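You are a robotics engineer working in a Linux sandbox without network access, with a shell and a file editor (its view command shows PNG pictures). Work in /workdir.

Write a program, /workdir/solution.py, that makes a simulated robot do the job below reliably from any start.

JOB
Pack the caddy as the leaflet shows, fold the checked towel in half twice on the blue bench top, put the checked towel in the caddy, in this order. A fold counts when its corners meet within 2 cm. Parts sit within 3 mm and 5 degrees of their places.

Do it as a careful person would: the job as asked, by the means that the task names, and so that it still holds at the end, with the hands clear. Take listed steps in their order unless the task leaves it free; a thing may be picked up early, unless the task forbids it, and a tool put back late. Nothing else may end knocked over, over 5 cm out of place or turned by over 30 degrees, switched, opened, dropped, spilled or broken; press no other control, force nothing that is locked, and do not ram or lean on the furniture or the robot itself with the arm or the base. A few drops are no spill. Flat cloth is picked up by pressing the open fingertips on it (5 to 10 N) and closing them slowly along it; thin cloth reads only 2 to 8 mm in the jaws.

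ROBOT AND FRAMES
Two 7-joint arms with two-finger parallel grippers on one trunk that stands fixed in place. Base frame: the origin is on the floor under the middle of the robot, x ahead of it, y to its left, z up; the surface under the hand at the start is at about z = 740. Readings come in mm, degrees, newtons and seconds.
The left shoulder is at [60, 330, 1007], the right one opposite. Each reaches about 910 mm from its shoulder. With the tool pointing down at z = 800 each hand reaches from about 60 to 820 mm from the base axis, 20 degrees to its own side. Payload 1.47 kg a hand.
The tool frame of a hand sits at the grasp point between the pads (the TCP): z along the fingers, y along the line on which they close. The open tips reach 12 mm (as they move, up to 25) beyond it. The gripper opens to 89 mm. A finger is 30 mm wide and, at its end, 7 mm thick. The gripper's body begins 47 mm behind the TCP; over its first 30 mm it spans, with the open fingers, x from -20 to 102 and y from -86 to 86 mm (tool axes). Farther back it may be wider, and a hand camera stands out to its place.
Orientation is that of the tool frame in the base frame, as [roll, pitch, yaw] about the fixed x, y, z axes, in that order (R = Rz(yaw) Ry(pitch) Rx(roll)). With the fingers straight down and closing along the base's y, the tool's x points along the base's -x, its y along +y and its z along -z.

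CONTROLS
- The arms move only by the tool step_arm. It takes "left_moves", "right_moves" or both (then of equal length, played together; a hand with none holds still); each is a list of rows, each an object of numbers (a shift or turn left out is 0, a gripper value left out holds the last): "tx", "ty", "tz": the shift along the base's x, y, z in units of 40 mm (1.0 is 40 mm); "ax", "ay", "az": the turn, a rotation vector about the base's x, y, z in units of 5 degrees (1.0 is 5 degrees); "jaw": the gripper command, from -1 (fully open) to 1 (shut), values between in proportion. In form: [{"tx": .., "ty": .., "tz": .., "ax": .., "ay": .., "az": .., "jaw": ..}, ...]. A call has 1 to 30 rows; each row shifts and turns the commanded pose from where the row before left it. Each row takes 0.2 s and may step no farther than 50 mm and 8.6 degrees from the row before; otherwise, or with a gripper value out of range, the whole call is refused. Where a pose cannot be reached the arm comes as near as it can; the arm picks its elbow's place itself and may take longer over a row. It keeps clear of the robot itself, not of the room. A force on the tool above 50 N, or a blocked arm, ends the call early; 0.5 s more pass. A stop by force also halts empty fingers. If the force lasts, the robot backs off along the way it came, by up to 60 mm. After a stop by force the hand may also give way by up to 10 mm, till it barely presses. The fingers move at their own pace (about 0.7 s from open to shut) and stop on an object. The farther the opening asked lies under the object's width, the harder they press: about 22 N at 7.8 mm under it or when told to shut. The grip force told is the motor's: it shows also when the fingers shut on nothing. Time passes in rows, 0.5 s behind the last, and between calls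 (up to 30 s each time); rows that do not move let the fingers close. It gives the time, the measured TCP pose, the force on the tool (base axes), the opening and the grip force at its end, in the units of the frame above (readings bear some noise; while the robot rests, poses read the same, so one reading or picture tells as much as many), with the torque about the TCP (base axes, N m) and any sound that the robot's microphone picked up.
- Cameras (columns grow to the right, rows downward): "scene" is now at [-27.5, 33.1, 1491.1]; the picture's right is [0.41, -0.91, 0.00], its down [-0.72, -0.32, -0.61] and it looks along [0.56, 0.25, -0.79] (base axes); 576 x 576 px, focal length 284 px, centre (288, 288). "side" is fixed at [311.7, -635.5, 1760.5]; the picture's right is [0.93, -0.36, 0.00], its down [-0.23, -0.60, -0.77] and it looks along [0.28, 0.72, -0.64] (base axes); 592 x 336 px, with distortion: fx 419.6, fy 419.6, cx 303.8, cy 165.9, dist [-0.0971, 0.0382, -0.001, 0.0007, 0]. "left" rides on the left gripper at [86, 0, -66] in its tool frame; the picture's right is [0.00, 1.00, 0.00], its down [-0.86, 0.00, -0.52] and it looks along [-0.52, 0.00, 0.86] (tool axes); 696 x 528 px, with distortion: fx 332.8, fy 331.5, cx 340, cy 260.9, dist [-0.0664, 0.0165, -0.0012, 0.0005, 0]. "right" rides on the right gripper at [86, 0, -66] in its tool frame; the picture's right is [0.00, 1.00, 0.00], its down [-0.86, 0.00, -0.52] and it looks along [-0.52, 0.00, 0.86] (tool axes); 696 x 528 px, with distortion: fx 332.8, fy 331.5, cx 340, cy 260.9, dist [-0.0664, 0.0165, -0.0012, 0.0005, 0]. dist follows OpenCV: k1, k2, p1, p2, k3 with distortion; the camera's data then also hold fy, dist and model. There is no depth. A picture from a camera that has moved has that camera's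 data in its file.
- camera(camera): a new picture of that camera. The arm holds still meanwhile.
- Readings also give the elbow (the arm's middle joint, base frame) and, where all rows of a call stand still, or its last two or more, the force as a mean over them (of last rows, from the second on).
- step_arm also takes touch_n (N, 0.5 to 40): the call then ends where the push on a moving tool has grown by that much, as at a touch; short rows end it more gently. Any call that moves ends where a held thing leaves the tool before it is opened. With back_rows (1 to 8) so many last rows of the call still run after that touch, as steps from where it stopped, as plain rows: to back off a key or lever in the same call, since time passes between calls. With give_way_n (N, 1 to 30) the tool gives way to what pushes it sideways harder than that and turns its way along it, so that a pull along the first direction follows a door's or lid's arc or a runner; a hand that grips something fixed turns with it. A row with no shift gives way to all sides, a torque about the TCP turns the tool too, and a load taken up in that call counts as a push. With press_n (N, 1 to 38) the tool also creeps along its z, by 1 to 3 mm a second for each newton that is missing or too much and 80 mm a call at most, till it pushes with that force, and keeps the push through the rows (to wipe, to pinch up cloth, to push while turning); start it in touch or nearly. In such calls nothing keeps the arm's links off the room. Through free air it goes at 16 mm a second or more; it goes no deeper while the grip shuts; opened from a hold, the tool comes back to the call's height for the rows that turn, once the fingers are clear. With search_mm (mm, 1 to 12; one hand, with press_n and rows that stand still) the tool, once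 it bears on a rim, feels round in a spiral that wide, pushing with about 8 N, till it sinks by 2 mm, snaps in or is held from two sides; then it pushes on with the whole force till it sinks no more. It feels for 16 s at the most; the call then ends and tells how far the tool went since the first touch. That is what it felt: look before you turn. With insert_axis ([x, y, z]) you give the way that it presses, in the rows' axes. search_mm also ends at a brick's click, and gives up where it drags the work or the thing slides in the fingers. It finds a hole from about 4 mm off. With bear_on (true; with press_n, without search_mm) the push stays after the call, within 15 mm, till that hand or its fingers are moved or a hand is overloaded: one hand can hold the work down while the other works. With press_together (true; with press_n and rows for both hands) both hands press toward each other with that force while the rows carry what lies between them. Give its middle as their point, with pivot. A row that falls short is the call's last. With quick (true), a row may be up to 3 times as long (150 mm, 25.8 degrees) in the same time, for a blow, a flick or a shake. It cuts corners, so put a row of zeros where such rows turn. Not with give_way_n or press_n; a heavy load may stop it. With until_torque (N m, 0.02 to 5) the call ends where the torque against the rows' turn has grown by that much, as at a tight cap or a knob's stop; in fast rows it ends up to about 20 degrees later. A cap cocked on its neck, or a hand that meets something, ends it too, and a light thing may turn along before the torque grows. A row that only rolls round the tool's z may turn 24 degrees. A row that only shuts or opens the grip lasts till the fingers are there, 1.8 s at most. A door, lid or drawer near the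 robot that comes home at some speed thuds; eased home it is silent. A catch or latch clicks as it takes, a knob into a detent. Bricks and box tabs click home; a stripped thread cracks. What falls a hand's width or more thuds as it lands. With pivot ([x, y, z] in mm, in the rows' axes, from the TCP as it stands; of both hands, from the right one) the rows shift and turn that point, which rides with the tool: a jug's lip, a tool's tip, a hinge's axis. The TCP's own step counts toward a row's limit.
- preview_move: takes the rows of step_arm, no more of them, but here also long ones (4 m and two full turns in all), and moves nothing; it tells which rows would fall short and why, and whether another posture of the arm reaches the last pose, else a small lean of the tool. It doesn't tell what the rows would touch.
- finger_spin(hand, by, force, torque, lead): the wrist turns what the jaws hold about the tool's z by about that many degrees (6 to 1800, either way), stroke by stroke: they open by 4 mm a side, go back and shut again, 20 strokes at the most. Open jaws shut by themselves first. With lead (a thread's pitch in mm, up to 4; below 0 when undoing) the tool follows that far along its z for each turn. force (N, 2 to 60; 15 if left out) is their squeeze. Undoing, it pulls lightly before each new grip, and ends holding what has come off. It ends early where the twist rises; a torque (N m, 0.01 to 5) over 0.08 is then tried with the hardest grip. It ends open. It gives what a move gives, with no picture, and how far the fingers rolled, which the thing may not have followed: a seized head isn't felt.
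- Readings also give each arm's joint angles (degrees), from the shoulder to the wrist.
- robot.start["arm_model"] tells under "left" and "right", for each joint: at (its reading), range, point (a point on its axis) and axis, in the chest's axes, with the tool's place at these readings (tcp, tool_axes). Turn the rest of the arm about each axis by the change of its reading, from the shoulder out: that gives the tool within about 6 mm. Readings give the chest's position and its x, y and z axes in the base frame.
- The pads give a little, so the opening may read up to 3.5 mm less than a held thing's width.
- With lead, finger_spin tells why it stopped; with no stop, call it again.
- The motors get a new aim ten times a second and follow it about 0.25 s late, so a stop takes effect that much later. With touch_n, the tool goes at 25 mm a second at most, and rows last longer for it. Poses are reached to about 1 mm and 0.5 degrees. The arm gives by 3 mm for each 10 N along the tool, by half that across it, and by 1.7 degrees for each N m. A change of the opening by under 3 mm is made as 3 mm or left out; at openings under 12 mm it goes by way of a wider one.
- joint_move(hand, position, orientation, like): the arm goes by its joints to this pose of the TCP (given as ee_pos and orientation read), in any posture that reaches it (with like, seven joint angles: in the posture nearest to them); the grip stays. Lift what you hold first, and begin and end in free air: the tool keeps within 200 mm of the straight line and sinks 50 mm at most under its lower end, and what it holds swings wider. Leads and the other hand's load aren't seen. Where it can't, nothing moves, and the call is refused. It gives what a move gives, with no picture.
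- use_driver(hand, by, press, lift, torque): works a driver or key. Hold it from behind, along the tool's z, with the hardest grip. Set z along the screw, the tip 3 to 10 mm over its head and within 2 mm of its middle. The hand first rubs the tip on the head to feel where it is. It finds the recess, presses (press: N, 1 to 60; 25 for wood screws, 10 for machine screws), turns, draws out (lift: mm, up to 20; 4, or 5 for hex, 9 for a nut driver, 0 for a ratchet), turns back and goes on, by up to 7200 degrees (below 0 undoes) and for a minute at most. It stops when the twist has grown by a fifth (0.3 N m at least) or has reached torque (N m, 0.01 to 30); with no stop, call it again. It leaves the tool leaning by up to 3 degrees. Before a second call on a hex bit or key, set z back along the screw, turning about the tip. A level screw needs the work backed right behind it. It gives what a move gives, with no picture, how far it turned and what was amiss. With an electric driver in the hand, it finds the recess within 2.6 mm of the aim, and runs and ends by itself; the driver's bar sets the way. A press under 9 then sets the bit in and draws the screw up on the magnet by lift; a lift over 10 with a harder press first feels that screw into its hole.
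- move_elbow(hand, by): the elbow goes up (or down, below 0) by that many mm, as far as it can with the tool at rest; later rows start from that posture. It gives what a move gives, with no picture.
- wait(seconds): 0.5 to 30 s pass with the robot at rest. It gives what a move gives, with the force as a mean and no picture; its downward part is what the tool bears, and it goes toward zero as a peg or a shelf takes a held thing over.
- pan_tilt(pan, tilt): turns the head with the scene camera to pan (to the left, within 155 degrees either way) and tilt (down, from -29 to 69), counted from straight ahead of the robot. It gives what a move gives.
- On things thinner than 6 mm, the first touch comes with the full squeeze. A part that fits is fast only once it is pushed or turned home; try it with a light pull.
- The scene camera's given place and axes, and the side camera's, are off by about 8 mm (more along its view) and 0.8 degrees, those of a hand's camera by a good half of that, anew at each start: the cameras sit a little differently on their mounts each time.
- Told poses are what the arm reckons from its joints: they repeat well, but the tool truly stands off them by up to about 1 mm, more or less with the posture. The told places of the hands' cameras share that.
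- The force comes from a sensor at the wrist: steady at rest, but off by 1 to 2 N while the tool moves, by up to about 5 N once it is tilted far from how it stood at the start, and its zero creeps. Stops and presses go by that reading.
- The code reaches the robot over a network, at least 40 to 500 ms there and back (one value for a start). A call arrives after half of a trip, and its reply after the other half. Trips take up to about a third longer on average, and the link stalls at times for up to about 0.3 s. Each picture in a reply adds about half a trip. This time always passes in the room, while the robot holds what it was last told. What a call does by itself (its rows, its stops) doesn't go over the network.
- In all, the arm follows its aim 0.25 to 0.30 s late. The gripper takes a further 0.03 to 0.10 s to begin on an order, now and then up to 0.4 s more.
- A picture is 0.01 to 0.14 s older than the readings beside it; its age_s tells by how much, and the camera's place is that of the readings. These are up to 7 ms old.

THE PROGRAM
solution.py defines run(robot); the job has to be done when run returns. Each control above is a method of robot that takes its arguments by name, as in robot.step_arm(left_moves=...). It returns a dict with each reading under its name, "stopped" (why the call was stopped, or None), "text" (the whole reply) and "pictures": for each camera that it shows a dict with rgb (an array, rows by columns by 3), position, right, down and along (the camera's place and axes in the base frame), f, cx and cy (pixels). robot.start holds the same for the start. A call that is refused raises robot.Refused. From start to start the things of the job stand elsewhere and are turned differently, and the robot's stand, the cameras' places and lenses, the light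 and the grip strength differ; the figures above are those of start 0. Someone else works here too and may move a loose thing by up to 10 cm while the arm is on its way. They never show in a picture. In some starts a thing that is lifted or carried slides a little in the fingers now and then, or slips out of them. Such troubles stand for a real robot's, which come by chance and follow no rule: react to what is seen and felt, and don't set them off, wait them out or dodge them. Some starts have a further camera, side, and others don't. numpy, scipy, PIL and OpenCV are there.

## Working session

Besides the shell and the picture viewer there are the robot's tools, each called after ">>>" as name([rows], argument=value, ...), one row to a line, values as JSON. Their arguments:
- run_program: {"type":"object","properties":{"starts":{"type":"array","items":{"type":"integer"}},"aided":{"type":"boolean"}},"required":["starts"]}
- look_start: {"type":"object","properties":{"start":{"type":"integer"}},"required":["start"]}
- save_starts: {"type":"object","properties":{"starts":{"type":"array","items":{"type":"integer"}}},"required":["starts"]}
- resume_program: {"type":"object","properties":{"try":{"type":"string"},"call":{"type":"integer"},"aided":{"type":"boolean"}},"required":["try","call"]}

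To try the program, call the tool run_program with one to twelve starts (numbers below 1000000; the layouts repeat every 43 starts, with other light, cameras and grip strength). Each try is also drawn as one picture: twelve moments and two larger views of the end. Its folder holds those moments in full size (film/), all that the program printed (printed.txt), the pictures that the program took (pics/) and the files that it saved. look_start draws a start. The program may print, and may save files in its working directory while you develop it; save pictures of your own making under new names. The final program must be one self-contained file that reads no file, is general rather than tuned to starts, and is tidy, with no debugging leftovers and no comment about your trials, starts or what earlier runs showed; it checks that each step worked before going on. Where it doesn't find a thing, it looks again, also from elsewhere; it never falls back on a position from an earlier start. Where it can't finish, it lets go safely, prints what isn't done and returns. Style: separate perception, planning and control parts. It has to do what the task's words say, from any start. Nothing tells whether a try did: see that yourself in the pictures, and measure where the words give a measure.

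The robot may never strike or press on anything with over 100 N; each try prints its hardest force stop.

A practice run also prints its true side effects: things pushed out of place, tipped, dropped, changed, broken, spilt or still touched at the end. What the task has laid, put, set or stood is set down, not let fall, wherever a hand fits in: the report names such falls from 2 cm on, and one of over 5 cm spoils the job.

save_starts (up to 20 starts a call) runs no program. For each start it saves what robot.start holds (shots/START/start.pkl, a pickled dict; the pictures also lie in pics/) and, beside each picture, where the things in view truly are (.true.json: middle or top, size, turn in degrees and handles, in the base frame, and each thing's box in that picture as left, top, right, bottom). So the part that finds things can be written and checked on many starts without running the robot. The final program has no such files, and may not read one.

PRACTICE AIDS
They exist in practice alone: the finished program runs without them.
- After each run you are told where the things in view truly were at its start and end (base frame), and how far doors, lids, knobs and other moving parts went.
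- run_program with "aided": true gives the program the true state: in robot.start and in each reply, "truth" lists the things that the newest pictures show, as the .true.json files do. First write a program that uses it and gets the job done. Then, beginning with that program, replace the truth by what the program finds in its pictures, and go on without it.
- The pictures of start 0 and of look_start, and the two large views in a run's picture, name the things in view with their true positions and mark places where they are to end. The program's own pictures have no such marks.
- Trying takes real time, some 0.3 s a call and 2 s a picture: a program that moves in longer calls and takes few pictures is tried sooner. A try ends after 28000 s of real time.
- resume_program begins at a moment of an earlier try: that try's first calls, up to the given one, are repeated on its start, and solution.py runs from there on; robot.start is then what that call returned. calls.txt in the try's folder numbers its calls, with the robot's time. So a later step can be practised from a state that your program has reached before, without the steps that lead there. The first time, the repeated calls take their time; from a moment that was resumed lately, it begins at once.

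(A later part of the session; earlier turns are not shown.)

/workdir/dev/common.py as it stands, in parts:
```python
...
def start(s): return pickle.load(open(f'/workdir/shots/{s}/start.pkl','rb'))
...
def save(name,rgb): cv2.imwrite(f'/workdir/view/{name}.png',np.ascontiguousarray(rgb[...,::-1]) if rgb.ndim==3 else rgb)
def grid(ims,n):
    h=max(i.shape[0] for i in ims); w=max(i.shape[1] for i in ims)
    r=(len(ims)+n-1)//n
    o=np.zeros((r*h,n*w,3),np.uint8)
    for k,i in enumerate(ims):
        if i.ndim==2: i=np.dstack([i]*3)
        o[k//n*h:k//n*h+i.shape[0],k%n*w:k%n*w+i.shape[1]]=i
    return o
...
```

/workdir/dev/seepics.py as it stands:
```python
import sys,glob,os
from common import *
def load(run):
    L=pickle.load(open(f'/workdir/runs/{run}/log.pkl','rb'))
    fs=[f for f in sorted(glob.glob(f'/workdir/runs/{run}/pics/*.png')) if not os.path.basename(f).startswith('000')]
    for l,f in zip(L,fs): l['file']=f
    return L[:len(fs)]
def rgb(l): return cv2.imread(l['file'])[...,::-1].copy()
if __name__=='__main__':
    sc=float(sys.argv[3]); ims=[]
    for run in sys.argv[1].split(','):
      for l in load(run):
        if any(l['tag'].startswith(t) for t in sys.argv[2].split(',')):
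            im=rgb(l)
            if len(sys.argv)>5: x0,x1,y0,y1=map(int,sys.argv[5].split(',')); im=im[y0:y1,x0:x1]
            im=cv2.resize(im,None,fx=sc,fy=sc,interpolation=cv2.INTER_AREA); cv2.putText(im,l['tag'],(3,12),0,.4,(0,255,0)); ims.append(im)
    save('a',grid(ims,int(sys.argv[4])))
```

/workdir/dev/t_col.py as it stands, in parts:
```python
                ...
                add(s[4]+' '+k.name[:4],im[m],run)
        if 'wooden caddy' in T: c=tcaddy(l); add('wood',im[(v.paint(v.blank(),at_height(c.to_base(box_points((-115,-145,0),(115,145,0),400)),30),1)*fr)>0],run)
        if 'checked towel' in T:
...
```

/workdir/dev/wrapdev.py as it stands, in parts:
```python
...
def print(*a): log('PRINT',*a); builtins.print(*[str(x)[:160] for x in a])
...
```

View /workdir/runs/024_start7/film.png

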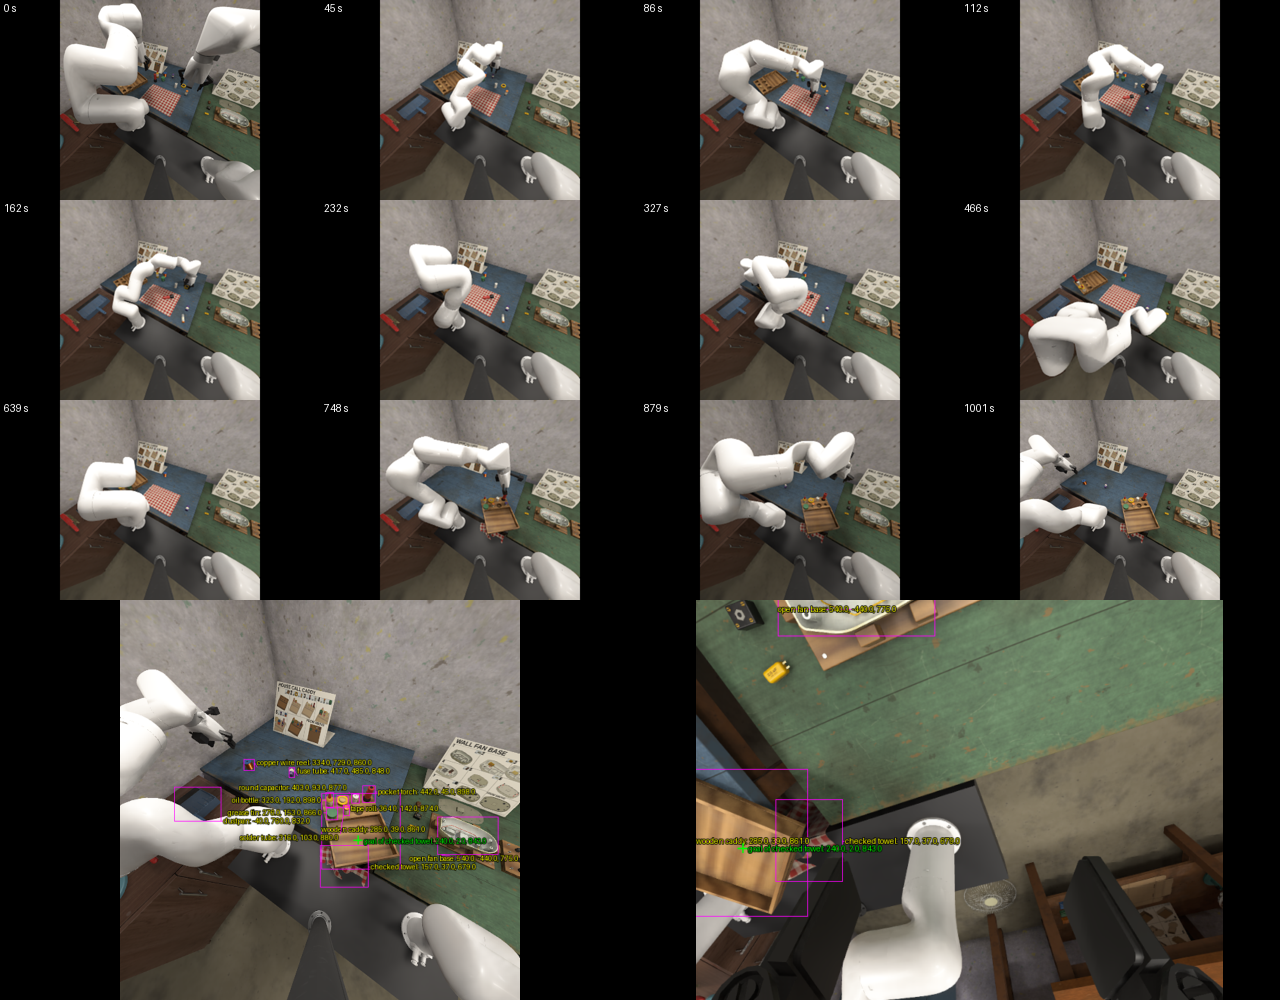

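```bash
cd /workdir/runs; sed -n 212,256p 024_start7/log.txt | cut -c1-175 | grep -v "refine_part\|PIC"; echo ....; grep -n -B6 -A8 "PRINT Packing the fuse tube: the left hand did not" 024_start7/log.txt | cut -c1-200 | head -30
```

```text
 209.9    fit_caddy (F(382.5,682.1,72.4) -1.30 [] 0.60)
 209.9    outline_caddy (0.46 F(382.5,682.2,72.4))
 209.9    fit_caddy (F(382.5,682.1,72.4) -1.24 [] 0.60)
 209.9    search_part (0.82 oil @[234.2, 631.6, 30.0])
 209.9    search_part (0.30 oil @[178.4, 658.2, 47.0] ax[0.77, 0.64, 0.0])
 209.9    search_for True
 209.9 > transfer ((oil @[234.2, 631.6, 30.0] [234.2, 631.6, 98.4, 60.0, 0.0, 0.0] [233.9, 630.4, 8.0] 59.93 0))
 214.1    . l 6 [234.0, 632.1, 186.6, 60.2, -0.1, -0.1] F [-0.1, 0.0, 0.1] w 51.7 0.1 q [72, 34, -142, 131, 21, 77, -20] E [132, 218, 1274] 
 214.1 > follow_parts ((.))
 214.1    search_part (0.57 oil @[263.2, 706.2, 30.0])
 214.1    search_part (0.35 oil @[283.9, 555.6, 47.0] ax[-0.53, 0.85, 0.0])
 214.1 > transfer ((oil @[261.2, 697.2, 30.0] [261.2, 697.2, 98.4, 61.3, 0.0, 0.0] [233.9, 630.4, 8.0] 59.93 0))
 216.5    . l 2 [261.8, 697.0, 186.4, 61.2, -0.2, -0.1] F [0.1, 0.0, 0.1] w 51.7 0.0 q [66, 17, -133, 120, 13, 73, -11] E [117, 298, 1297] 
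 216.5 > follow_parts ((.))
 216.5    search_part (0.47 oil @[291.8, 805.4, 30.0])
 216.5    search_part (0.40 oil @[283.8, 574.1, 47.0] ax[-0.77, 0.63, 0.0])
 216.5 > search_for (oil bottle [261.2, 697.2, 85.0])
 219.3    . l 6 [266.6, 641.5, 226.6, 96.3, 21.4, 0.1] F [0.5, 0.1, -0.3] w 88.8 0.2 q [70, 52, -136, 136, 28, 67, 17] E [167, 148, 1217] 
 223.3    . l 9 [210.7, 672.1, 227.6, 26.3, 21.1, 0.2] F [0.0, 0.3, -0.1] w 88.8 0.1 q [95, 33, -172, 136, 23, 65, -59] E [58, 213, 1281] 
 223.3    fit_caddy (F(383.0,681.9,72.4) -1.09 [] 0.65)
 223.3    search_part (0.53 oil @[236.2, 635.2, 30.0])
 223.3    search_part (0.41 oil @[229.6, 615.2, 47.0] ax[0.3, 0.95, 0.0])
 223.3    search_for True
 223.3 > transfer ((oil @[236.2, 635.2, 30.0] [236.2, 635.2, 98.4, 60.0, 0.0, 0.0] [234.3, 630.3, 8.0] 59.86 0))
 227.1    . l 5 [236.3, 634.2, 186.4, 60.3, -0.2, 0.0] F [0.1, 0.2, 0.2] w 51.7 0.1 q [75, 32, -144, 131, 18, 76, -17] E [119, 225, 1279] 
 227.1 > follow_parts ((.))
 227.1 > take (oil @[236.2, 638.2, 30.0] [236.2, 638.2, 98.4, 60.0, 0.0, 0.0])
 228.3    . l 1 [236.5, 638.5, 178.7, 59.6, -0.1, 0.0] F [0.0, -0.3, 0.3] w 51.7 0.0 q [75, 31, -143, 132, 18, 75, -18] E [119, 229, 1281] 
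 232.3    . l 17 ('touch_n', 6) [236.5, 638.7, 98.5, 60.0, 0.2, -0.3] F [-0.1, 0.0, -0.1] w 51.7 0.1 q [76, 27, -140, 142, 20, 60, -17] E [116, 246, 1287] 
 234.9    . l 8 [237.2, 638.9, 102.1, 60.0, 0.3, -0.4] F [1.7, -2.9, 6.3] w 25.6 27.6 q [76, 27, -140, 142, 20, 61, -17] E [116, 245, 1287] 
 234.9 PRINT Packing the oil bottle: the fingers did not close on it.
 235.9    . l 15 ('touch_n', 3) [237.4, 639.4, 105.6, 60.0, 0.4, -0.3] F [0.8, -2.0, 6.2] w 20.4 28.0 q [76, 27, -140, 141, 20, 61, -17] E [117, 243, 1286] stopped in row 2 (l
....
845- 726.7 > take (fuse@[360.0, 778.1, 84.0] ax[-0.0, -0.0, -1.0] [368.6, 770.0, 79.2, 136.8, 68.0, 0.0])
846- 727.7    . l 1 [368.5, 769.2, 121.3, 136.6, 68.2, 0.1] F [1.5, -0.4, -0.2] w 45.2 0.0 q [-29, 26, -3, 102, -62, 87, 131] E [213, 417, 1247] 
847- 730.2    . l 9 ('touch_n', 6) [368.1, 770.9, 79.0, 136.3, 67.7, 0.5] F [1.4, -0.4, -0.1] w 45.2 0.0 q [-29, 30, -3, 103, -62, 84, 134] E [227, 426, 1234] 
848- 732.6    . l 8 [368.1, 770.9, 79.2, 136.3, 67.7, 0.4] F [1.5, -0.4, -0.1] w 26.7 26.6 q [-29, 30, -3, 103, -62, 84, 134] E [227, 426, 1234] 
849- 732.6 > set_down ((fuse@[355.3, 780.4, 84.0] ax[-0.0, -0.0, -1.0] [363.9, 772.3, 79.2, 136.8, 68.0, 0.0] [397.0, 2.4, 0.0] -44.19 -90))
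850- 739.1    . l 29 [414.4, -11.8, 78.2, -43.8, -22.8, 0.6] F [-5.8, 10.2, 26.5] w 26.5 27.2 q [47, 26, -3, 89, 1, 88, 0] E [183, 204, 1247] 
851: 739.1 PRINT Packing the fuse tube: the left hand did not get to its pose.
852- 740.1    . l 11 ('touch_n', 3) [414.1, -13.4, 75.7, -44.1, -22.5, 0.3] F [0.3, 0.2, -0.6] w 26.5 26.4 q [46, 26, -3, 90, 1, 87, -1] E [183, 205, 1248] stopped in row 2 (left hand): the force on t
853- 741.5    . l 3 [413.8, -12.3, 76.9, -44.0, -22.4, 0.3] F [0.1, 0.0, -0.1] w 46.3 0.1 q [46, 26, -3, 90, 1, 87, -1] E [182, 206, 1248] 
854- 743.3    . l 6 [414.7, -12.0, 169.8, -44.0, -22.4, 0.4] F [0.2, 0.1, -0.2] w 46.3 0.0 q [46, 24, -2, 78, 0, 101, 0] E [177, 213, 1255] 
855- 743.3 > search_for (fuse tube [398.4, 3.7, 67.5])
856- 745.4    . l 7 [342.5, 12.5, 227.1, -8.7, 21.1, -0.5] F [-0.1, 0.0, -0.5] w 88.8 0.0 q [46, -23, 8, 129, -13, 59, 50] E [9, 373, 1297] 
857- 745.4 PIC 101 search_for
858- 748.1    . l 9 [387.4, 58.0, 229.4, -79.2, 21.0, 0.3] F [-0.6, -0.2, -0.4] w 88.8 0.0 q [68, -26, -29, 129, 1, 58, -40] E [50, 422, 1290] 
859- 748.1 PIC 102 search_for
```

```bash
cd /workdir/dev; python - <<'EOF'
from seepics import *
L=load('024_start7'); print([(i,l['tag'],l['t']) for i,l in enumerate(L) if 190<l['t']<235]); last=None
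for i,l in enumerate(L):
    for t in l['truth']:
        if t['name']=='wooden caddy':
            if last is not None and np.linalg.norm(np.subtract(t['centre'],last))>8: print(i,l['t'],t['centre'])
            last=t['centre']
save('a',grid([cv2.resize(rgb(l),None,fx=.7,fy=.7) for l in L if 190<l['t']<235][:6],3))
EOF
```

```text
[(23, 'inspect', 195.1), (24, 'transfer', 203.9), (25, 'search_for', 206.0), (26, 'search_for', 209.9), (27, 'approach', 214.1), (28, 'approach', 216.5), (29, 'search_for', 219.3), (30, 'search_for', 223.3), (31, 'approach', 227.1)]
101 745.4 [285.0, 39.0, 861.0]
```

View /workdir/view/a.png

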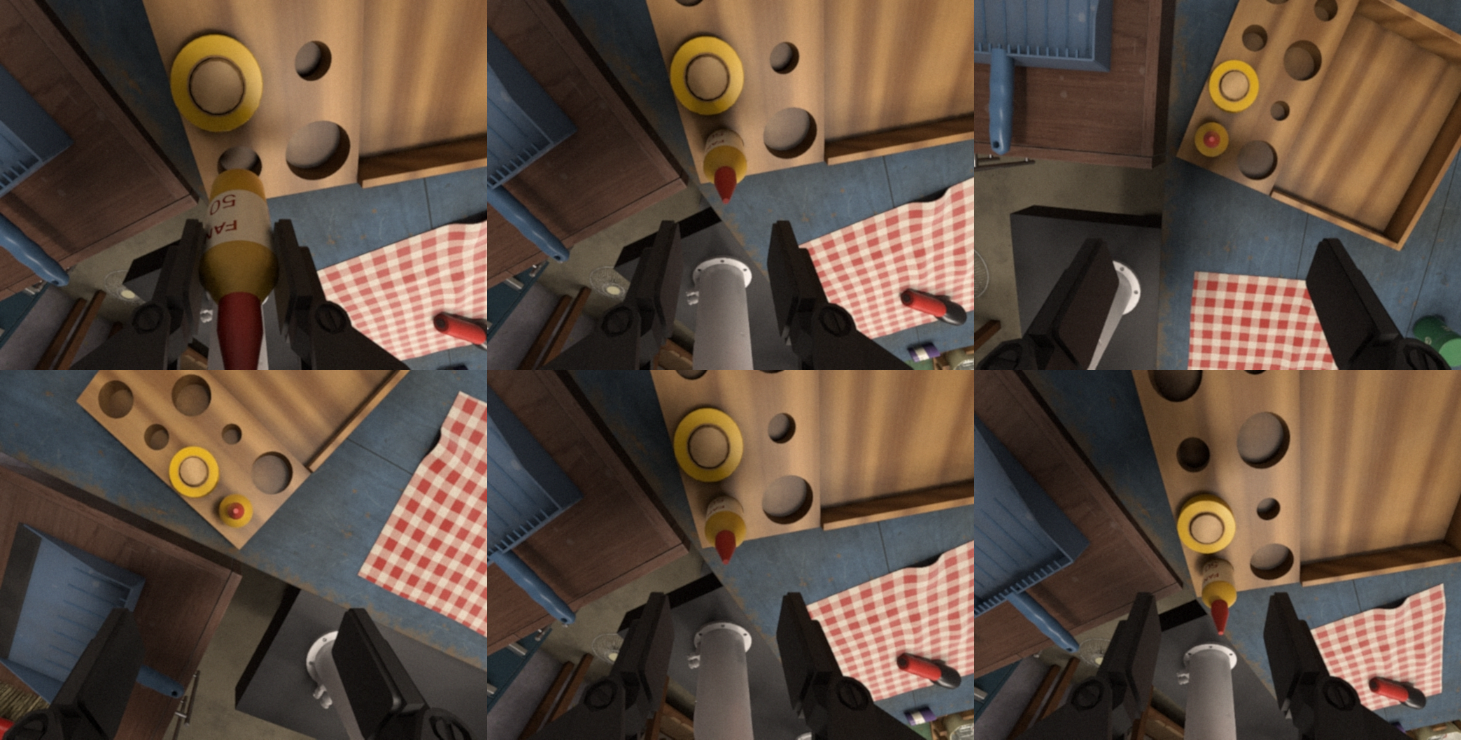

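```bash
cd /workdir/runs; python - <<'EOF'
import pickle
s=pickle.load(open('/workdir/shots/0/start.pkl','rb'))['arm_model']['left']
print([j['range'] for j in s['joints']] if 'joints' in s else s)
EOF
grep -B3 "PRINT Packing the solder tube: the left hand did not" 024_start10/log.txt | cut -c1-215 | head -10; grep -B5 "PRINT Packing the .*: stopped in row" 024_start{6,7,10}/log.txt -h | grep -v "   take\|> seat" | cut -c1-190|head -16; grep -B5 "caddy is not" 024_start{6,7,10}/log.txt -h | grep "PIC\|fit_caddy" | cut -c1-100
```

```text
{'at': [-73.24, -24.97, 40.84, 114.74, 16.06, 84.87, 143.34], 'range': [[-175.0, 175.0], [-116.0, 118.0], [-175.0, 175.0], [-3.0, 181.0], [-175.0, 175.0], [-95.0, 178.0], [-175.0, 175.0]], 'point': [[60.0, 330.0, 0.0], [60.0, 330.0, 0.0], [24.3, 211.6, 265.6], [67.6, 236.2, 282.4], [359.5, 426.4, 325.9], [359.5, 426.4, 325.9], [420.5, 471.8, 228.9]], 'axis': [[0.0, 0.0, -1.0], [-0.9575, 0.2884, 0.0], [0.1217, 0.4042, -0.9065], [-0.5534, 0.7859, 0.276], [-0.7993, -0.5942, 0.0894], [-0.5966, 0.8025, 0.0005], [0.0003, -0.0004, 1.0]], 'slides': [False, False, False, False, False, False, False], 'tcp': [420.4, 471.9, 79.1], 'tool_axes': [[-1.0, 0.0006, 0.0003], [0.0006, 1.0, 0.0004], [-0.0003, 0.0004, -1.0]]}
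 468.2    search_for True
 468.2 > transfer ((sold@[277.0, -35.5, 11.5] ax[0.6, -0.8, 0.0] [310.8, -80.6, 30.4, -53.2, -15.0, 0.0] [509.4, 533.7, 8.0] -55.61 0))
 473.5    . l 9 [308.8, -84.1, 93.1, -53.5, -14.8, -1.0] F [-10.4, 0.8, 21.2] w 44.0 5.3 q [116, 40, -76, 99, 36, 88, -21] E [19, 129, 1223] 
 473.5 PRINT Packing the solder tube: the left hand did not get to its pose.
--
 477.6    . l 4 [308.9, -84.2, 170.7, -53.6, -14.5, -1.5] F [-0.3, -0.1, -0.5] w 61.7 0.0 q [115, 35, -78, 90, 32, 97, -18] E [30, 147, 1240] 
 477.6 > transfer ((sold@[277.0, -35.5, 11.5] ax[0.6, -0.8, 0.0] [312.1, -82.3, 31.4, -53.2, -25.0, 0.0] [509.4, 533.7, 8.0] -85.61 0))
 480.5    . l 4 [310.9, -83.5, 95.4, -54.0, -25.0, -1.1] F [-7.0, 5.0, 23.7] w 41.9 3.3 q [94, 34, -50, 87, 23, 96, -12] E [86, 133, 1229] 
 480.5 PRINT Packing the solder tube: the left hand did not get to its pose.
--
 204.4    . l 1 [529.1, 294.8, 85.6, -151.8, -15.2, 0.2] F [0.3, 0.4, 0.4] w 51.6 0.0 q [101, -54, -77, 128, -70, 74, -99] E [155, 546, 1188] 
 207.7    . l 12 ('touch_n', 6) [529.1, 295.4, 30.0, -151.9, -14.7, 0.2] F [0.6, 0.5, 0.3] w 51.6 0.2 q [104, -56, -86, 131, -76, 69, -96] E [168, 550, 1176] 
 210.1    . l 8 [529.1, 295.4, 30.3, -151.9, -14.7, 0.2] F [0.4, 0.4, 0.4] w 33.6 26.7 q [104, -56, -86, 131, -76, 69, -96] E [168, 550, 1176] 
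 211.9    . l 36 [528.9, 295.0, 148.5, -152.0, -14.8, 0.0] F [0.6, -0.1, -0.2] w 0.0 19.9 q [100, -53, -70, 122, -63, 81, -102] E [149, 540, 1198] stopped in row 5 (left hand): the held thin
 211.9 PRINT Packing the oil bottle: stopped in row 5 (left hand): the held thing left the tool; the commanded pose is now the measured one.
--
 435.8    . l 1 [246.4, -28.8, 75.9, -155.8, -14.8, 0.1] F [0.2, 0.4, 0.2] w 41.2 0.1 q [159, 62, -104, 133, 48, 71, -127] E [-158, 193, 1157] 
 438.4    . l 10 ('touch_n', 6) [245.4, -30.4, 30.2, -156.4, -14.9, 0.0] F [0.1, 0.3, -0.4] w 41.2 0.0 q [158, 59, -96, 136, 51, 63, -126] E [-152, 191, 1163] 
 441.6    . l 8 [245.2, -30.4, 30.3, -156.4, -14.9, 0.0] F [0.1, 0.3, -0.3] w 22.8 26.6 q [159, 59, -96, 136, 51, 63, -126] E [-152, 191, 1163] 
 442.9    . l 51 [245.4, -29.6, 150.3, -156.4, -14.9, 0.0] F [0.0, 0.4, -0.6] w 0.0 22.9 q [161, 56, -112, 126, 38, 78, -125] E [-145, 209, 1186] stopped in row 5 (left hand): the held thing
 442.9 PRINT Packing the solder tube: stopped in row 5 (left hand): the held thing left the tool; the commanded pose is now the measured one.
--
 795.4    . l 1 [389.8, 12.2, 96.5, -53.9, 15.4, 0.1] F [-0.5, 0.0, -0.3] w 44.8 0.0 q [78, -11, -35, 138, -6, 36, -6] E [86, 351, 1303] 
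 798.1    . l 9 ('touch_n', 6) [390.0, 13.4, 56.7, -53.9, 14.9, -0.1] F [-0.9, -0.1, 0.7] w 44.4 0.0 q [79, -6, -36, 141, -1, 30, -10] E [93, 324, 1303] stopped in row 9 (left hand): the for
 801.1    . l 8 [389.7, 13.2, 58.1, -53.9, 14.9, 0.1] F [-1.4, 1.2, 4.3] w 26.5 27.3 q [79, -6, -36, 141, -2, 30, -10] E [92, 325, 1303] 
 805.9    . l 31 [364.4, 519.9, 146.0, 52.1, 14.8, 0.0] F [-0.1, 0.3, -0.8] w 0.0 20.1 q [15, -42, -38, 146, -38, 61, 52] E [-91, 405, 1252] stopped in row 22 (left hand): the held thing lef
 476.0    fit_caddy (F(364.3,685.4,20.3) 0.10 [] 0.53)
 476.0    fit_caddy (F(364.4,685.5,20.3) 0.11 [] 0.53)
 477.9    fit_caddy (F(384.7,678.3,72.3) 0.24 [] 0.59)
 477.9    fit_caddy (F(384.7,678.3,72.3) 0.24 [] 0.57)
 568.0    fit_caddy (F(384.6,678.3,72.5) -0.26 [] 0.41)
 568.0    fit_caddy (F(392.6,706.7,71.7) 2.82 [] 0.20)
 833.9    fit_caddy (F(384.0,679.0,71.4) -0.00 [] 0.00)
 833.9    fit_caddy (F(480.2,733.9,61.1) 0.02 [] 0.04)
 518.1    fit_caddy (F(473.8,605.0,186.0) 0.04 [] 0.03)
 518.1    fit_caddy (F(348.4,726.3,133.0) -0.00 [] 0.03)
 667.3    fit_caddy (F(480.5,599.4,182.9) -9.92 [] 0.04)
 667.3    fit_caddy (F(609.9,728.6,205.6) 0.00 [] 0.00)
```

```bash
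cd /workdir; ls; cat build.sh; wc -l src/*; cat src/a_base.py src/b1_view.py
```

```text
build.sh
dev
pics
runs
shots
solution.py
src
start0
view
#!/bin/bash
# build.sh [final]
cd /workdir; python - "$@" <<'PY'
import sys
parts=['a_base','b1_view','b2_caddy','b3_parts','b4_bench','c_plan','d_ctrl','e_job']
s='\n\n\n'.join(open(f'src/{p}.py').read().strip('\n') for p in parts)+'\n'
if 'final' not in sys.argv: s+=open('dev/wrapdev.py').read()
for a in sys.argv[1:]:
    if a.endswith('.py'): s+=open(a).read()
open('solution.py','w').write(s); compile(s,'s','exec'); print(len(s.splitlines()),'lines')
PY
  244 src/a_base.py
  153 src/b1_view.py
   76 src/b2_caddy.py
  180 src/b3_parts.py
   72 src/b4_bench.py
  331 src/c_plan.py
  119 src/d_ctrl.py
  502 src/e_job.py
 1677 total
"""Pack the caddy as its leaflet shows, fold the checked towel twice and lay it in the caddy's tray.

Lengths are in mm and angles in degrees, along the base's axes, but heights count from the bench top.
A pose is [x, y, z, azimuth, tilt, roll]: the tool's x (the camera's side) points to the azimuth, a
tilt leans the fingers that way, and a roll leans them 90 degrees to the left of it.
"""
from dataclasses import dataclass, field, replace
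from functools import cached_property, lru_cache
from itertools import product

import cv2
import numpy as np
from scipy.optimize import least_squares
from scipy.spatial.transform import Rotation


# ======================================================================================
# The things of the job
# ======================================================================================

@dataclass(frozen=True)
class Kind:
    """A part. Its profile lists, from the foot up, (top height, lower radius, upper radius, colour).
    Its mark is the colour to look for and the height at which it shows."""
    name: str
    seat: tuple
    profile: tuple
    tip_height: float
    grip_radius: float
    mark: tuple
    on_peg: bool = False

    @property
    def height(self):
        return self.profile[-1][0]

    @property
    def radius(self):
        return max(section[1] for section in self.profile)

    @property
    def stands_on_head(self):
        return self.profile[-1][2] > 0.8 * self.radius and self.profile != self.profile[:1]

    @property
    def sections(self):
        bottoms = [0] + [section[0] for section in self.profile]
        return [(bottom, *section) for bottom, section in zip(bottoms, self.profile)]


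# In the leaflet's order, with their seats in the caddy's frame.
KINDS = (
    Kind("tape roll", (-30.1, 126.1), ((19, 27, 27, "yellow"),), 2.5, 27, ("yellow", 19), on_peg=True),
    Kind("oil bottle", (-94.1, 126.1), ((21, 17, 17, "amber"), (57, 17, 17, "label"), (66, 17, 17, "amber"),
                                        (77, 17, 8, "amber"), (110, 8, 3, "red")), 44, 17, ("amber", 66)),
    Kind("torch", (94.1, 126.1), ((26, 20, 20, "black"), (36, 20, 14, "black"), (108, 14, 14, "red"),
                                  (110, 7, 7, "black")), 48, 14, ("red", 85)),
    Kind("capacitor", (32.0, 126.1), ((60, 14, 14, "white"), (69, 8, 8, None)), 29, 14, ("white", 50)),
    Kind("solder tube", (-30.1, 65.1), ((63, 11, 11, "label"), (74, 11.5, 11.5, "orange")), 36, 11.5, ("orange", 70)),
    Kind("grease tin", (-94.1, 65.1), ((1, 23, 23, "white"), (47, 24, 24, "green")), 26, 24, ("green", 24)),
    Kind("fuse tube", (94.1, 65.1), ((20, 13, 13, "purple"), (41, 13, 13, "label"), (54, 13.5, 13.5, "purple")),
         26, 13.5, ("purple", 50)),
    Kind("wire reel", (32.0, 65.1), ((4, 22, 22, "blue"), (46, 21, 21, "copper"), (50, 22, 22, "blue")),
         26, 22, ("copper", 25)),
)

# Each colour is one or more ranges of hue, saturation and value, once the bench has been given BENCH_RGB.
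BENCH_RGB = np.array([74.0, 92.0, 108.0])
COLOURS = {
    "bench": [(198, 216, 0.16, 0.42, 45, 170)],
    "wood": [(24, 37, 0.28, 0.6, 45, 215)],
    "cloth": [(-12, 15, 0.2, 0.75, 75, 400), (-180, 180, 0, 0.22, 165, 400)],
    "check": [(-12, 12, 0.4, 0.72, 75, 400)],
    "white": [(-180, 180, 0, 0.14, 70, 400)],
    "label": [(-180, 180, 0, 0.2, 45, 400)],
    "black": [(-180, 180, 0, 1, 0, 50)],
    "red": [(-8, 9, 0.5, 0.9, 45, 400)],
    "copper": [(14, 26, 0.63, 1, 35, 400)],
    "orange": [(21, 33, 0.6, 0.85, 100, 400), (21, 58, 0.28, 0.7, 230, 400)],
    "amber": [(38, 55, 0.42, 0.85, 45, 400)],
    "yellow": [(42, 53, 0.55, 0.95, 60, 400), (42, 62, 0.3, 0.95, 230, 400)],
    "green": [(128, 160, 0.22, 0.6, 35, 400)],
    "blue": [(209, 224, 0.47, 0.8, 40, 400), (209, 224, 0.25, 0.8, 185, 400)],
    "purple": [(236, 275, 0.18, 0.55, 40, 400)],
}

USUAL_BENCH_HEIGHT = 835.0
BENCH_SIZE = (810.0, 1080.0)
WORK_MIDDLE = np.array([550.0, 270.0])
CADDY_HALF = (128.3, 158.3)
BLOCK_FROM_Y = 34.0
BLOCK_Z, WALL_Z, FLOOR_Z, PEG_Z = 30.0, 39.5, 8.0, 52.0
PEG_RADIUS, HOLE_PLAY = 15.5, 0.5
TRAY_MIDDLE, TRAY_HALF = (0.0, -58.0), (119.0, 91.0)
LEAFLET_HALF_WIDTH, LEAFLET_DEPTH, LEAFLET_HEIGHT, LEAFLET_LEAN = 210.0, 193.0, 265.0, 134.0

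TOWEL_Z, OVERHANG = 1.5, 20.0

SIDE = {"left": 1, "right": -1}
SHOULDER = {"left": np.array([60.0, 330.0, 172.0]), "right": np.array([60.0, -330.0, 172.0])}
FULL_OPENING, TIP_LENGTH = 89.0, 24.5
CAMERA_IN_HAND = np.array([86.0, 0.0, -66.0])
UP = np.array([0.0, 0.0, 1.0])


class Trouble(Exception):
    """A step did not work."""


# ======================================================================================
# Geometry
# ======================================================================================

def wrap(angle):
    return (angle + 180) % 360 - 180


def heading(angle):
    return np.array([np.cos(np.radians(angle)), np.sin(np.radians(angle))])


def bearing(vector):
    return float(np.degrees(np.arctan2(vector[1], vector[0])))


def length(vector):
    return float(np.linalg.norm(vector))


def unit(vectors):
    return vectors / np.maximum(np.linalg.norm(vectors, axis=-1, keepdims=True), 1e-9)


def at_height(points, z):
    points = np.asarray(points, float)[..., :2]
    return np.concatenate([points, np.broadcast_to(z, points.shape[:-1])[..., None]], -1)


def pose_of(x, y, z, azimuth=0.0, tilt=0.0, roll=0.0):
    return np.array([x, y, z, azimuth, tilt, roll], float)


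def shifted(pose, x=0.0, y=0.0, z=0.0):
    return pose + pose_of(x, y, z)


def axes_of(pose):
    return Rotation.from_euler("xyz", [180 + pose[5], -pose[4], pose[3]], degrees=True).as_matrix()


def between(start, goal, step, turn):
    """Evenly spaced poses after start, up to goal."""
    change = goal - start
    count = int(max(1, np.ceil(length(change[:3]) / step), np.ceil(length(change[3:]) / turn)))
    return [start + change * k / count for k in range(1, count + 1)]


def tip_reach(opening):
    """How far the fingertips reach beyond the TCP."""
    return np.sqrt(55 ** 2 - (opening / 2 - 9) ** 2) - 30.04


@dataclass(frozen=True)
class Frame:
    """A place and a turn in the plane of the bench."""
    x: float
    y: float
    yaw: float

    @property
    def origin(self):
        return np.array([self.x, self.y])

    @property
    def axes(self):
        return np.array([heading(self.yaw), heading(self.yaw + 90)])

    def to_base(self, points):
        return np.asarray(points, float)[..., :2] @ self.axes + self.origin

    def to_local(self, points):
        return (np.asarray(points, float)[..., :2] - self.origin) @ self.axes.T


@dataclass(frozen=True)
class Part:
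    """Where a part is: the middle of its foot, and its axis from there."""
    kind: Kind
    foot: np.ndarray
    axis: np.ndarray = field(default_factory=UP.copy)

    @property
    def middle(self):
        return self.foot + self.axis * self.kind.height / 2

    @property
    def lean(self):
        return float(np.degrees(np.arccos(np.clip(self.axis[2], -1, 1))))

    @property
    def lying(self):
        return 45 < self.lean < 135

    @property
    def points(self):
        """Points on the rims of its sections."""
        across = unit(np.cross(self.axis, [0.6, 0.8, 0.01]))
        ring = heading(np.arange(0, 360, 30)).T @ [across, np.cross(self.axis, across)]
        return np.concatenate([self.foot + self.axis * height + ring * radius for bottom, top, lower, upper, _ in self.kind.sections
                               for height, radius in ((bottom, lower), (top, upper))])

    @property
    def ground(self):
        return self.middle[2] - (self.kind.radius if self.lying else self.kind.height / 2)

    def carried(self, start, goal):
        """The part after the hand that holds it has gone from one pose to another."""
        turn = axes_of(goal) @ axes_of(start).T
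        return Part(self.kind, goal[:3] + turn @ (self.foot - start[:3]), turn @ self.axis)


def seated(kind, caddy):
    return Part(kind, at_height(caddy.to_base(kind.seat), BLOCK_Z if kind.on_peg else FLOOR_Z))


def finger_outline(opening):
    """A finger's outer side from its tip to the gripper's body, as (half width in x, y, z) in the tool frame."""
    half, tip = opening / 2, tip_reach(opening)
    knuckle = (np.interp(opening, [18, 45, 89], [61, 72, 86]), np.interp(opening, [18, 45, 89], [-38, -46, -65]))
    return np.array([(15, half + 7.5, tip), (15, half + 10, tip - 20), (16, half + 26, tip - 42),
                     (20, *knuckle), (24, 54, -100)])


def rectangle(x0, x1, y0, y1):
    return np.array([(x0, y0), (x1, y0), (x1, y1), (x0, y1)], float)


def box_points(low, high, spacing):
    """Points on the faces of a box."""
    ticks = [np.linspace(a, b, int(np.ceil((b - a) / spacing)) + 1) for a, b in zip(low, high)]
    points = np.stack(np.meshgrid(*ticks), -1).reshape(-1, 3)
    return points[((points == low) | (points == high)).any(1)]


# ======================================================================================
# Perception: pictures
# ======================================================================================

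def colour_likeness(shades, colour):
    def within(value, low, high, fade):
        return np.clip(1 - np.maximum(low - value, value - high) / fade, 0, 1)

    hue, saturation, value = cv2.split(shades)
    return np.max([within(wrap(hue - (h0 + h1) / 2), (h0 - h1) / 2, (h1 - h0) / 2, 7) * within(saturation, s0, s1, 0.09)
                   * within(value, v0, v1, 25) for h0, h1, s0, s1, v0, v1 in COLOURS[colour]], 0).astype(np.float32)


def white_balance(views):
    """The gains that give the bench top its known colour."""
    pixels = np.concatenate([view.rgb[::4, ::4][view.free[::4, ::4] > 0] for view in views]) + 1
    blueness = pixels[:, 2] / pixels[:, 0]
    return BENCH_RGB / np.median(pixels[blueness > np.percentile(blueness, 62)], 0)


class View:
    """A picture of the left hand's camera, rid of its distortion, with the hand's pose and opening."""

    def __init__(self, picture, pose, opening, level, mount, gains):
        self.lens = np.array([[picture["f"], 0, picture["cx"]], [0, picture.get("fy", picture["f"]), picture["cy"]], [0, 0, 1]])
        self.size = picture["rgb"].shape[1::-1]
        maps = cv2.initUndistortRectifyMap(self.lens, np.array(picture.get("dist", np.zeros(5)), float), None,
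                                           self.lens, self.size, cv2.CV_32FC1)
        self.rgb = cv2.GaussianBlur(cv2.remap(picture["rgb"].astype(np.float32), *maps, cv2.INTER_CUBIC,
                                              borderMode=cv2.BORDER_REPLICATE), (0, 0), 0.7).clip(0, 255)
        self.told_position = np.array(picture["position"]) - UP * level
        self.told_axes = Rotation.from_matrix(np.column_stack([picture[axis] for axis in ("right", "down", "along")])).as_matrix()
        self.pose, self.opening, self.gains = pose, opening, gains
        self.likenesses = {}
        self.calibrate(mount)

    def calibrate(self, mount):
        """Takes the mount as known, or as unknown if it is None."""
        self.remount(np.zeros(6) if mount is None else mount)
        self.free = self.beside_hand(24 if mount is None else 4)

    def remount(self, mount):
        """Corrects the camera's told place by a shift and a turn in its own axes."""
        self.position = self.told_position + self.told_axes @ mount[:3]
        self.axes = self.told_axes @ Rotation.from_rotvec(mount[3:6], degrees=True).as_matrix()

    def project(self, points):
        seen = (np.asarray(points) - self.position) @ self.axes @ self.lens.T
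        return np.clip(seen[..., :2] / np.maximum(seen[..., 2:], 1.0), -4000, 4000)

    def on_plane(self, pixels, z):
        rays = at_height(pixels, 1.0) @ np.linalg.inv(self.lens).T @ self.axes.T
        return self.position + rays * ((z - self.position[2]) / np.minimum(rays[..., 2:], -0.05))

    def sample(self, image, pixels):
        """The image's values at the pixels, and zero outside it."""
        flat = np.asarray(pixels, np.float32).reshape(-1, 2)
        padded = np.concatenate([flat, np.zeros((-len(flat) % 512 or 512, 2), np.float32)]).reshape(-1, 512, 2)
        values = cv2.remap(image, padded, None, cv2.INTER_LINEAR)
        return values.reshape(-1, *image.shape[2:])[:len(flat)].reshape(*pixels.shape[:-1], *image.shape[2:])

    def blank(self, value=0.0):
        return np.full(self.size[::-1], value, np.float32)

    def paint(self, image, points, value, grow=0):
        """Fills the outline of the points' convex hull."""
        hull = cv2.convexHull(np.round(self.project(points) * 8).astype(np.int32))
        cv2.fillConvexPoly(image, hull, value, shift=3)
        if grow:
            cv2.polylines(image, [hull], True, value, 2 * grow, shift=3)
        return image

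    def beside_hand(self, grow):
        """One where the picture shows something other than the hand itself."""
        free = self.blank(1.0)
        outline, axes = finger_outline(self.opening), axes_of(self.pose)
        inner = np.interp(outline[:, 2], [-47, tip_reach(self.opening) - 40], [5, self.opening / 2])
        for side in (-1, 1):
            rings = [[(across * x, side * edge, z) for across in (-1, 1) for edge in (y, inside)]
                     for (x, y, z), inside in zip(outline, inner)]
            for ring, following in zip(rings, rings[1:]):
                self.paint(free, self.pose[:3] + np.array(ring + following) @ axes.T, 0.0, grow)
        self.paint(free, self.pose[:3] + box_points((-22, -52, -70), (22, 52, -47), 200) @ axes.T, 0.0, grow)
        free[[0, 1, -2, -1]] = free[:, [0, 1, -2, -1]] = 0
        return free

    @cached_property
    def shades(self):
        return cv2.cvtColor((self.rgb * self.gains + 3).astype(np.float32), cv2.COLOR_RGB2HSV)

    @cached_property
    def slopes(self):
        """The products xx, xy and yy of the picture's slopes, summed over its colours."""
        levels = np.log(self.rgb * self.gains + 15).astype(np.float32)
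        x, y = (cv2.Sobel(levels, -1, *order, scale=1 / 8) for order in ((1, 0), (0, 1)))
        return cv2.GaussianBlur(np.dstack([(x * x).sum(2), (x * y).sum(2), (y * y).sum(2)]), (0, 0), 0.7)

    def likeness(self, colour):
        """How much each pixel has the colour, from 0 to 1."""
        if colour not in self.likenesses:
            self.likenesses[colour] = colour_likeness(self.shades, colour)
        return self.likenesses[colour]


def from_above(views, colour, middle, reach, z, scale):
    """How much a level square round middle has the colour, from -1 to 1, and zero where no picture shows it.
    Rows run along x and columns along y."""
    ticks = np.arange(-(reach // scale), reach // scale + 1) * scale
    points = at_height(np.stack(np.meshgrid(ticks, ticks, indexing="ij"), -1) + middle[:2], z)
    votes = sum(view.sample(np.dstack([(2 * view.likeness(colour) - 1) * view.free, view.free]), view.project(points))
                for view in views)
    return votes[..., 0] / np.maximum(votes[..., 1], 1)


def find_pattern(views, pattern, middle, reach, z, yaws, scale=3):
    """For each yaw the best place, within reach of middle, for a level pattern of (colour, weight, outline) patches.
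    Gives (score up to 1, frame), best first."""
    half = int(max(np.linalg.norm(outline, axis=1).max() for _, _, outline in pattern) // scale) + 1
    plans = {colour: from_above(views, colour, middle, reach + half * scale, z, scale) for colour, _, _ in pattern}
    found = []
    for yaw in yaws:
        scores = 0
        for colour, plan in plans.items():
            kernel = np.zeros((2 * half + 1,) * 2, np.float32)
            for _, weight, outline in (patch for patch in pattern if patch[0] == colour):
                corners = (Frame(0, 0, yaw).to_base(outline) / scale + half)[:, ::-1]
                patch = cv2.fillConvexPoly(np.zeros_like(kernel), np.round(corners * 16).astype(np.int32), 1.0, shift=4)
                kernel += patch * weight / patch.sum()
            scores = scores + cv2.matchTemplate(plan, kernel, cv2.TM_CCORR)
        place = (np.array(np.unravel_index(np.argmax(scores), scores.shape)) - len(scores) // 2) * scale + middle[:2]
        found.append((scores.max() / sum(abs(weight) for _, weight, _ in pattern), Frame(*place, yaw)))
    return sorted(found, key=lambda item: -item[0])


def find_edges(view, image, free, points, across, span):
    """Where the image falls most steeply within span pixels of each point, going across.
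    Gives those pixels, the edge's normals in the picture and which of them were found."""
    pixels = view.project(points)
    along = unit(view.project(points + np.cross(across, UP)) - pixels)
    normals = along @ [[0, 1], [-1, 0]]
    normals *= np.sign(np.sum(normals * (view.project(points + across) - pixels), 1))[:, None]
    offsets = np.arange(-span - 1.5, span + 1.6, 0.5)
    lines = pixels[:, None] + offsets[:, None] * normals[:, None]
    values = sum(view.sample(image, lines + slide * along[:, None]) for slide in (-1.5, 0, 1.5)) / 3
    falls = values[:, :-4] - values[:, 4:]
    best = np.clip(np.argmax(falls * (1 - 0.3 * (offsets[2:-2] / span) ** 2), 1), 1, falls.shape[1] - 2)
    before, peak, after = (falls[np.arange(len(points)), best + k] for k in (-1, 0, 1))
    fine = np.clip(0.5 * (before - after) / np.minimum(before - 2 * peak + after, -1e-6), -1, 1)
    visible = view.sample(free, lines).min(1) > 0.99
    found = visible & (peak > 5) & (peak >= before) & (peak >= after)
    return pixels + (offsets[2:-2][best] + 0.5 * fine)[:, None] * normals, normals, found, visible
```

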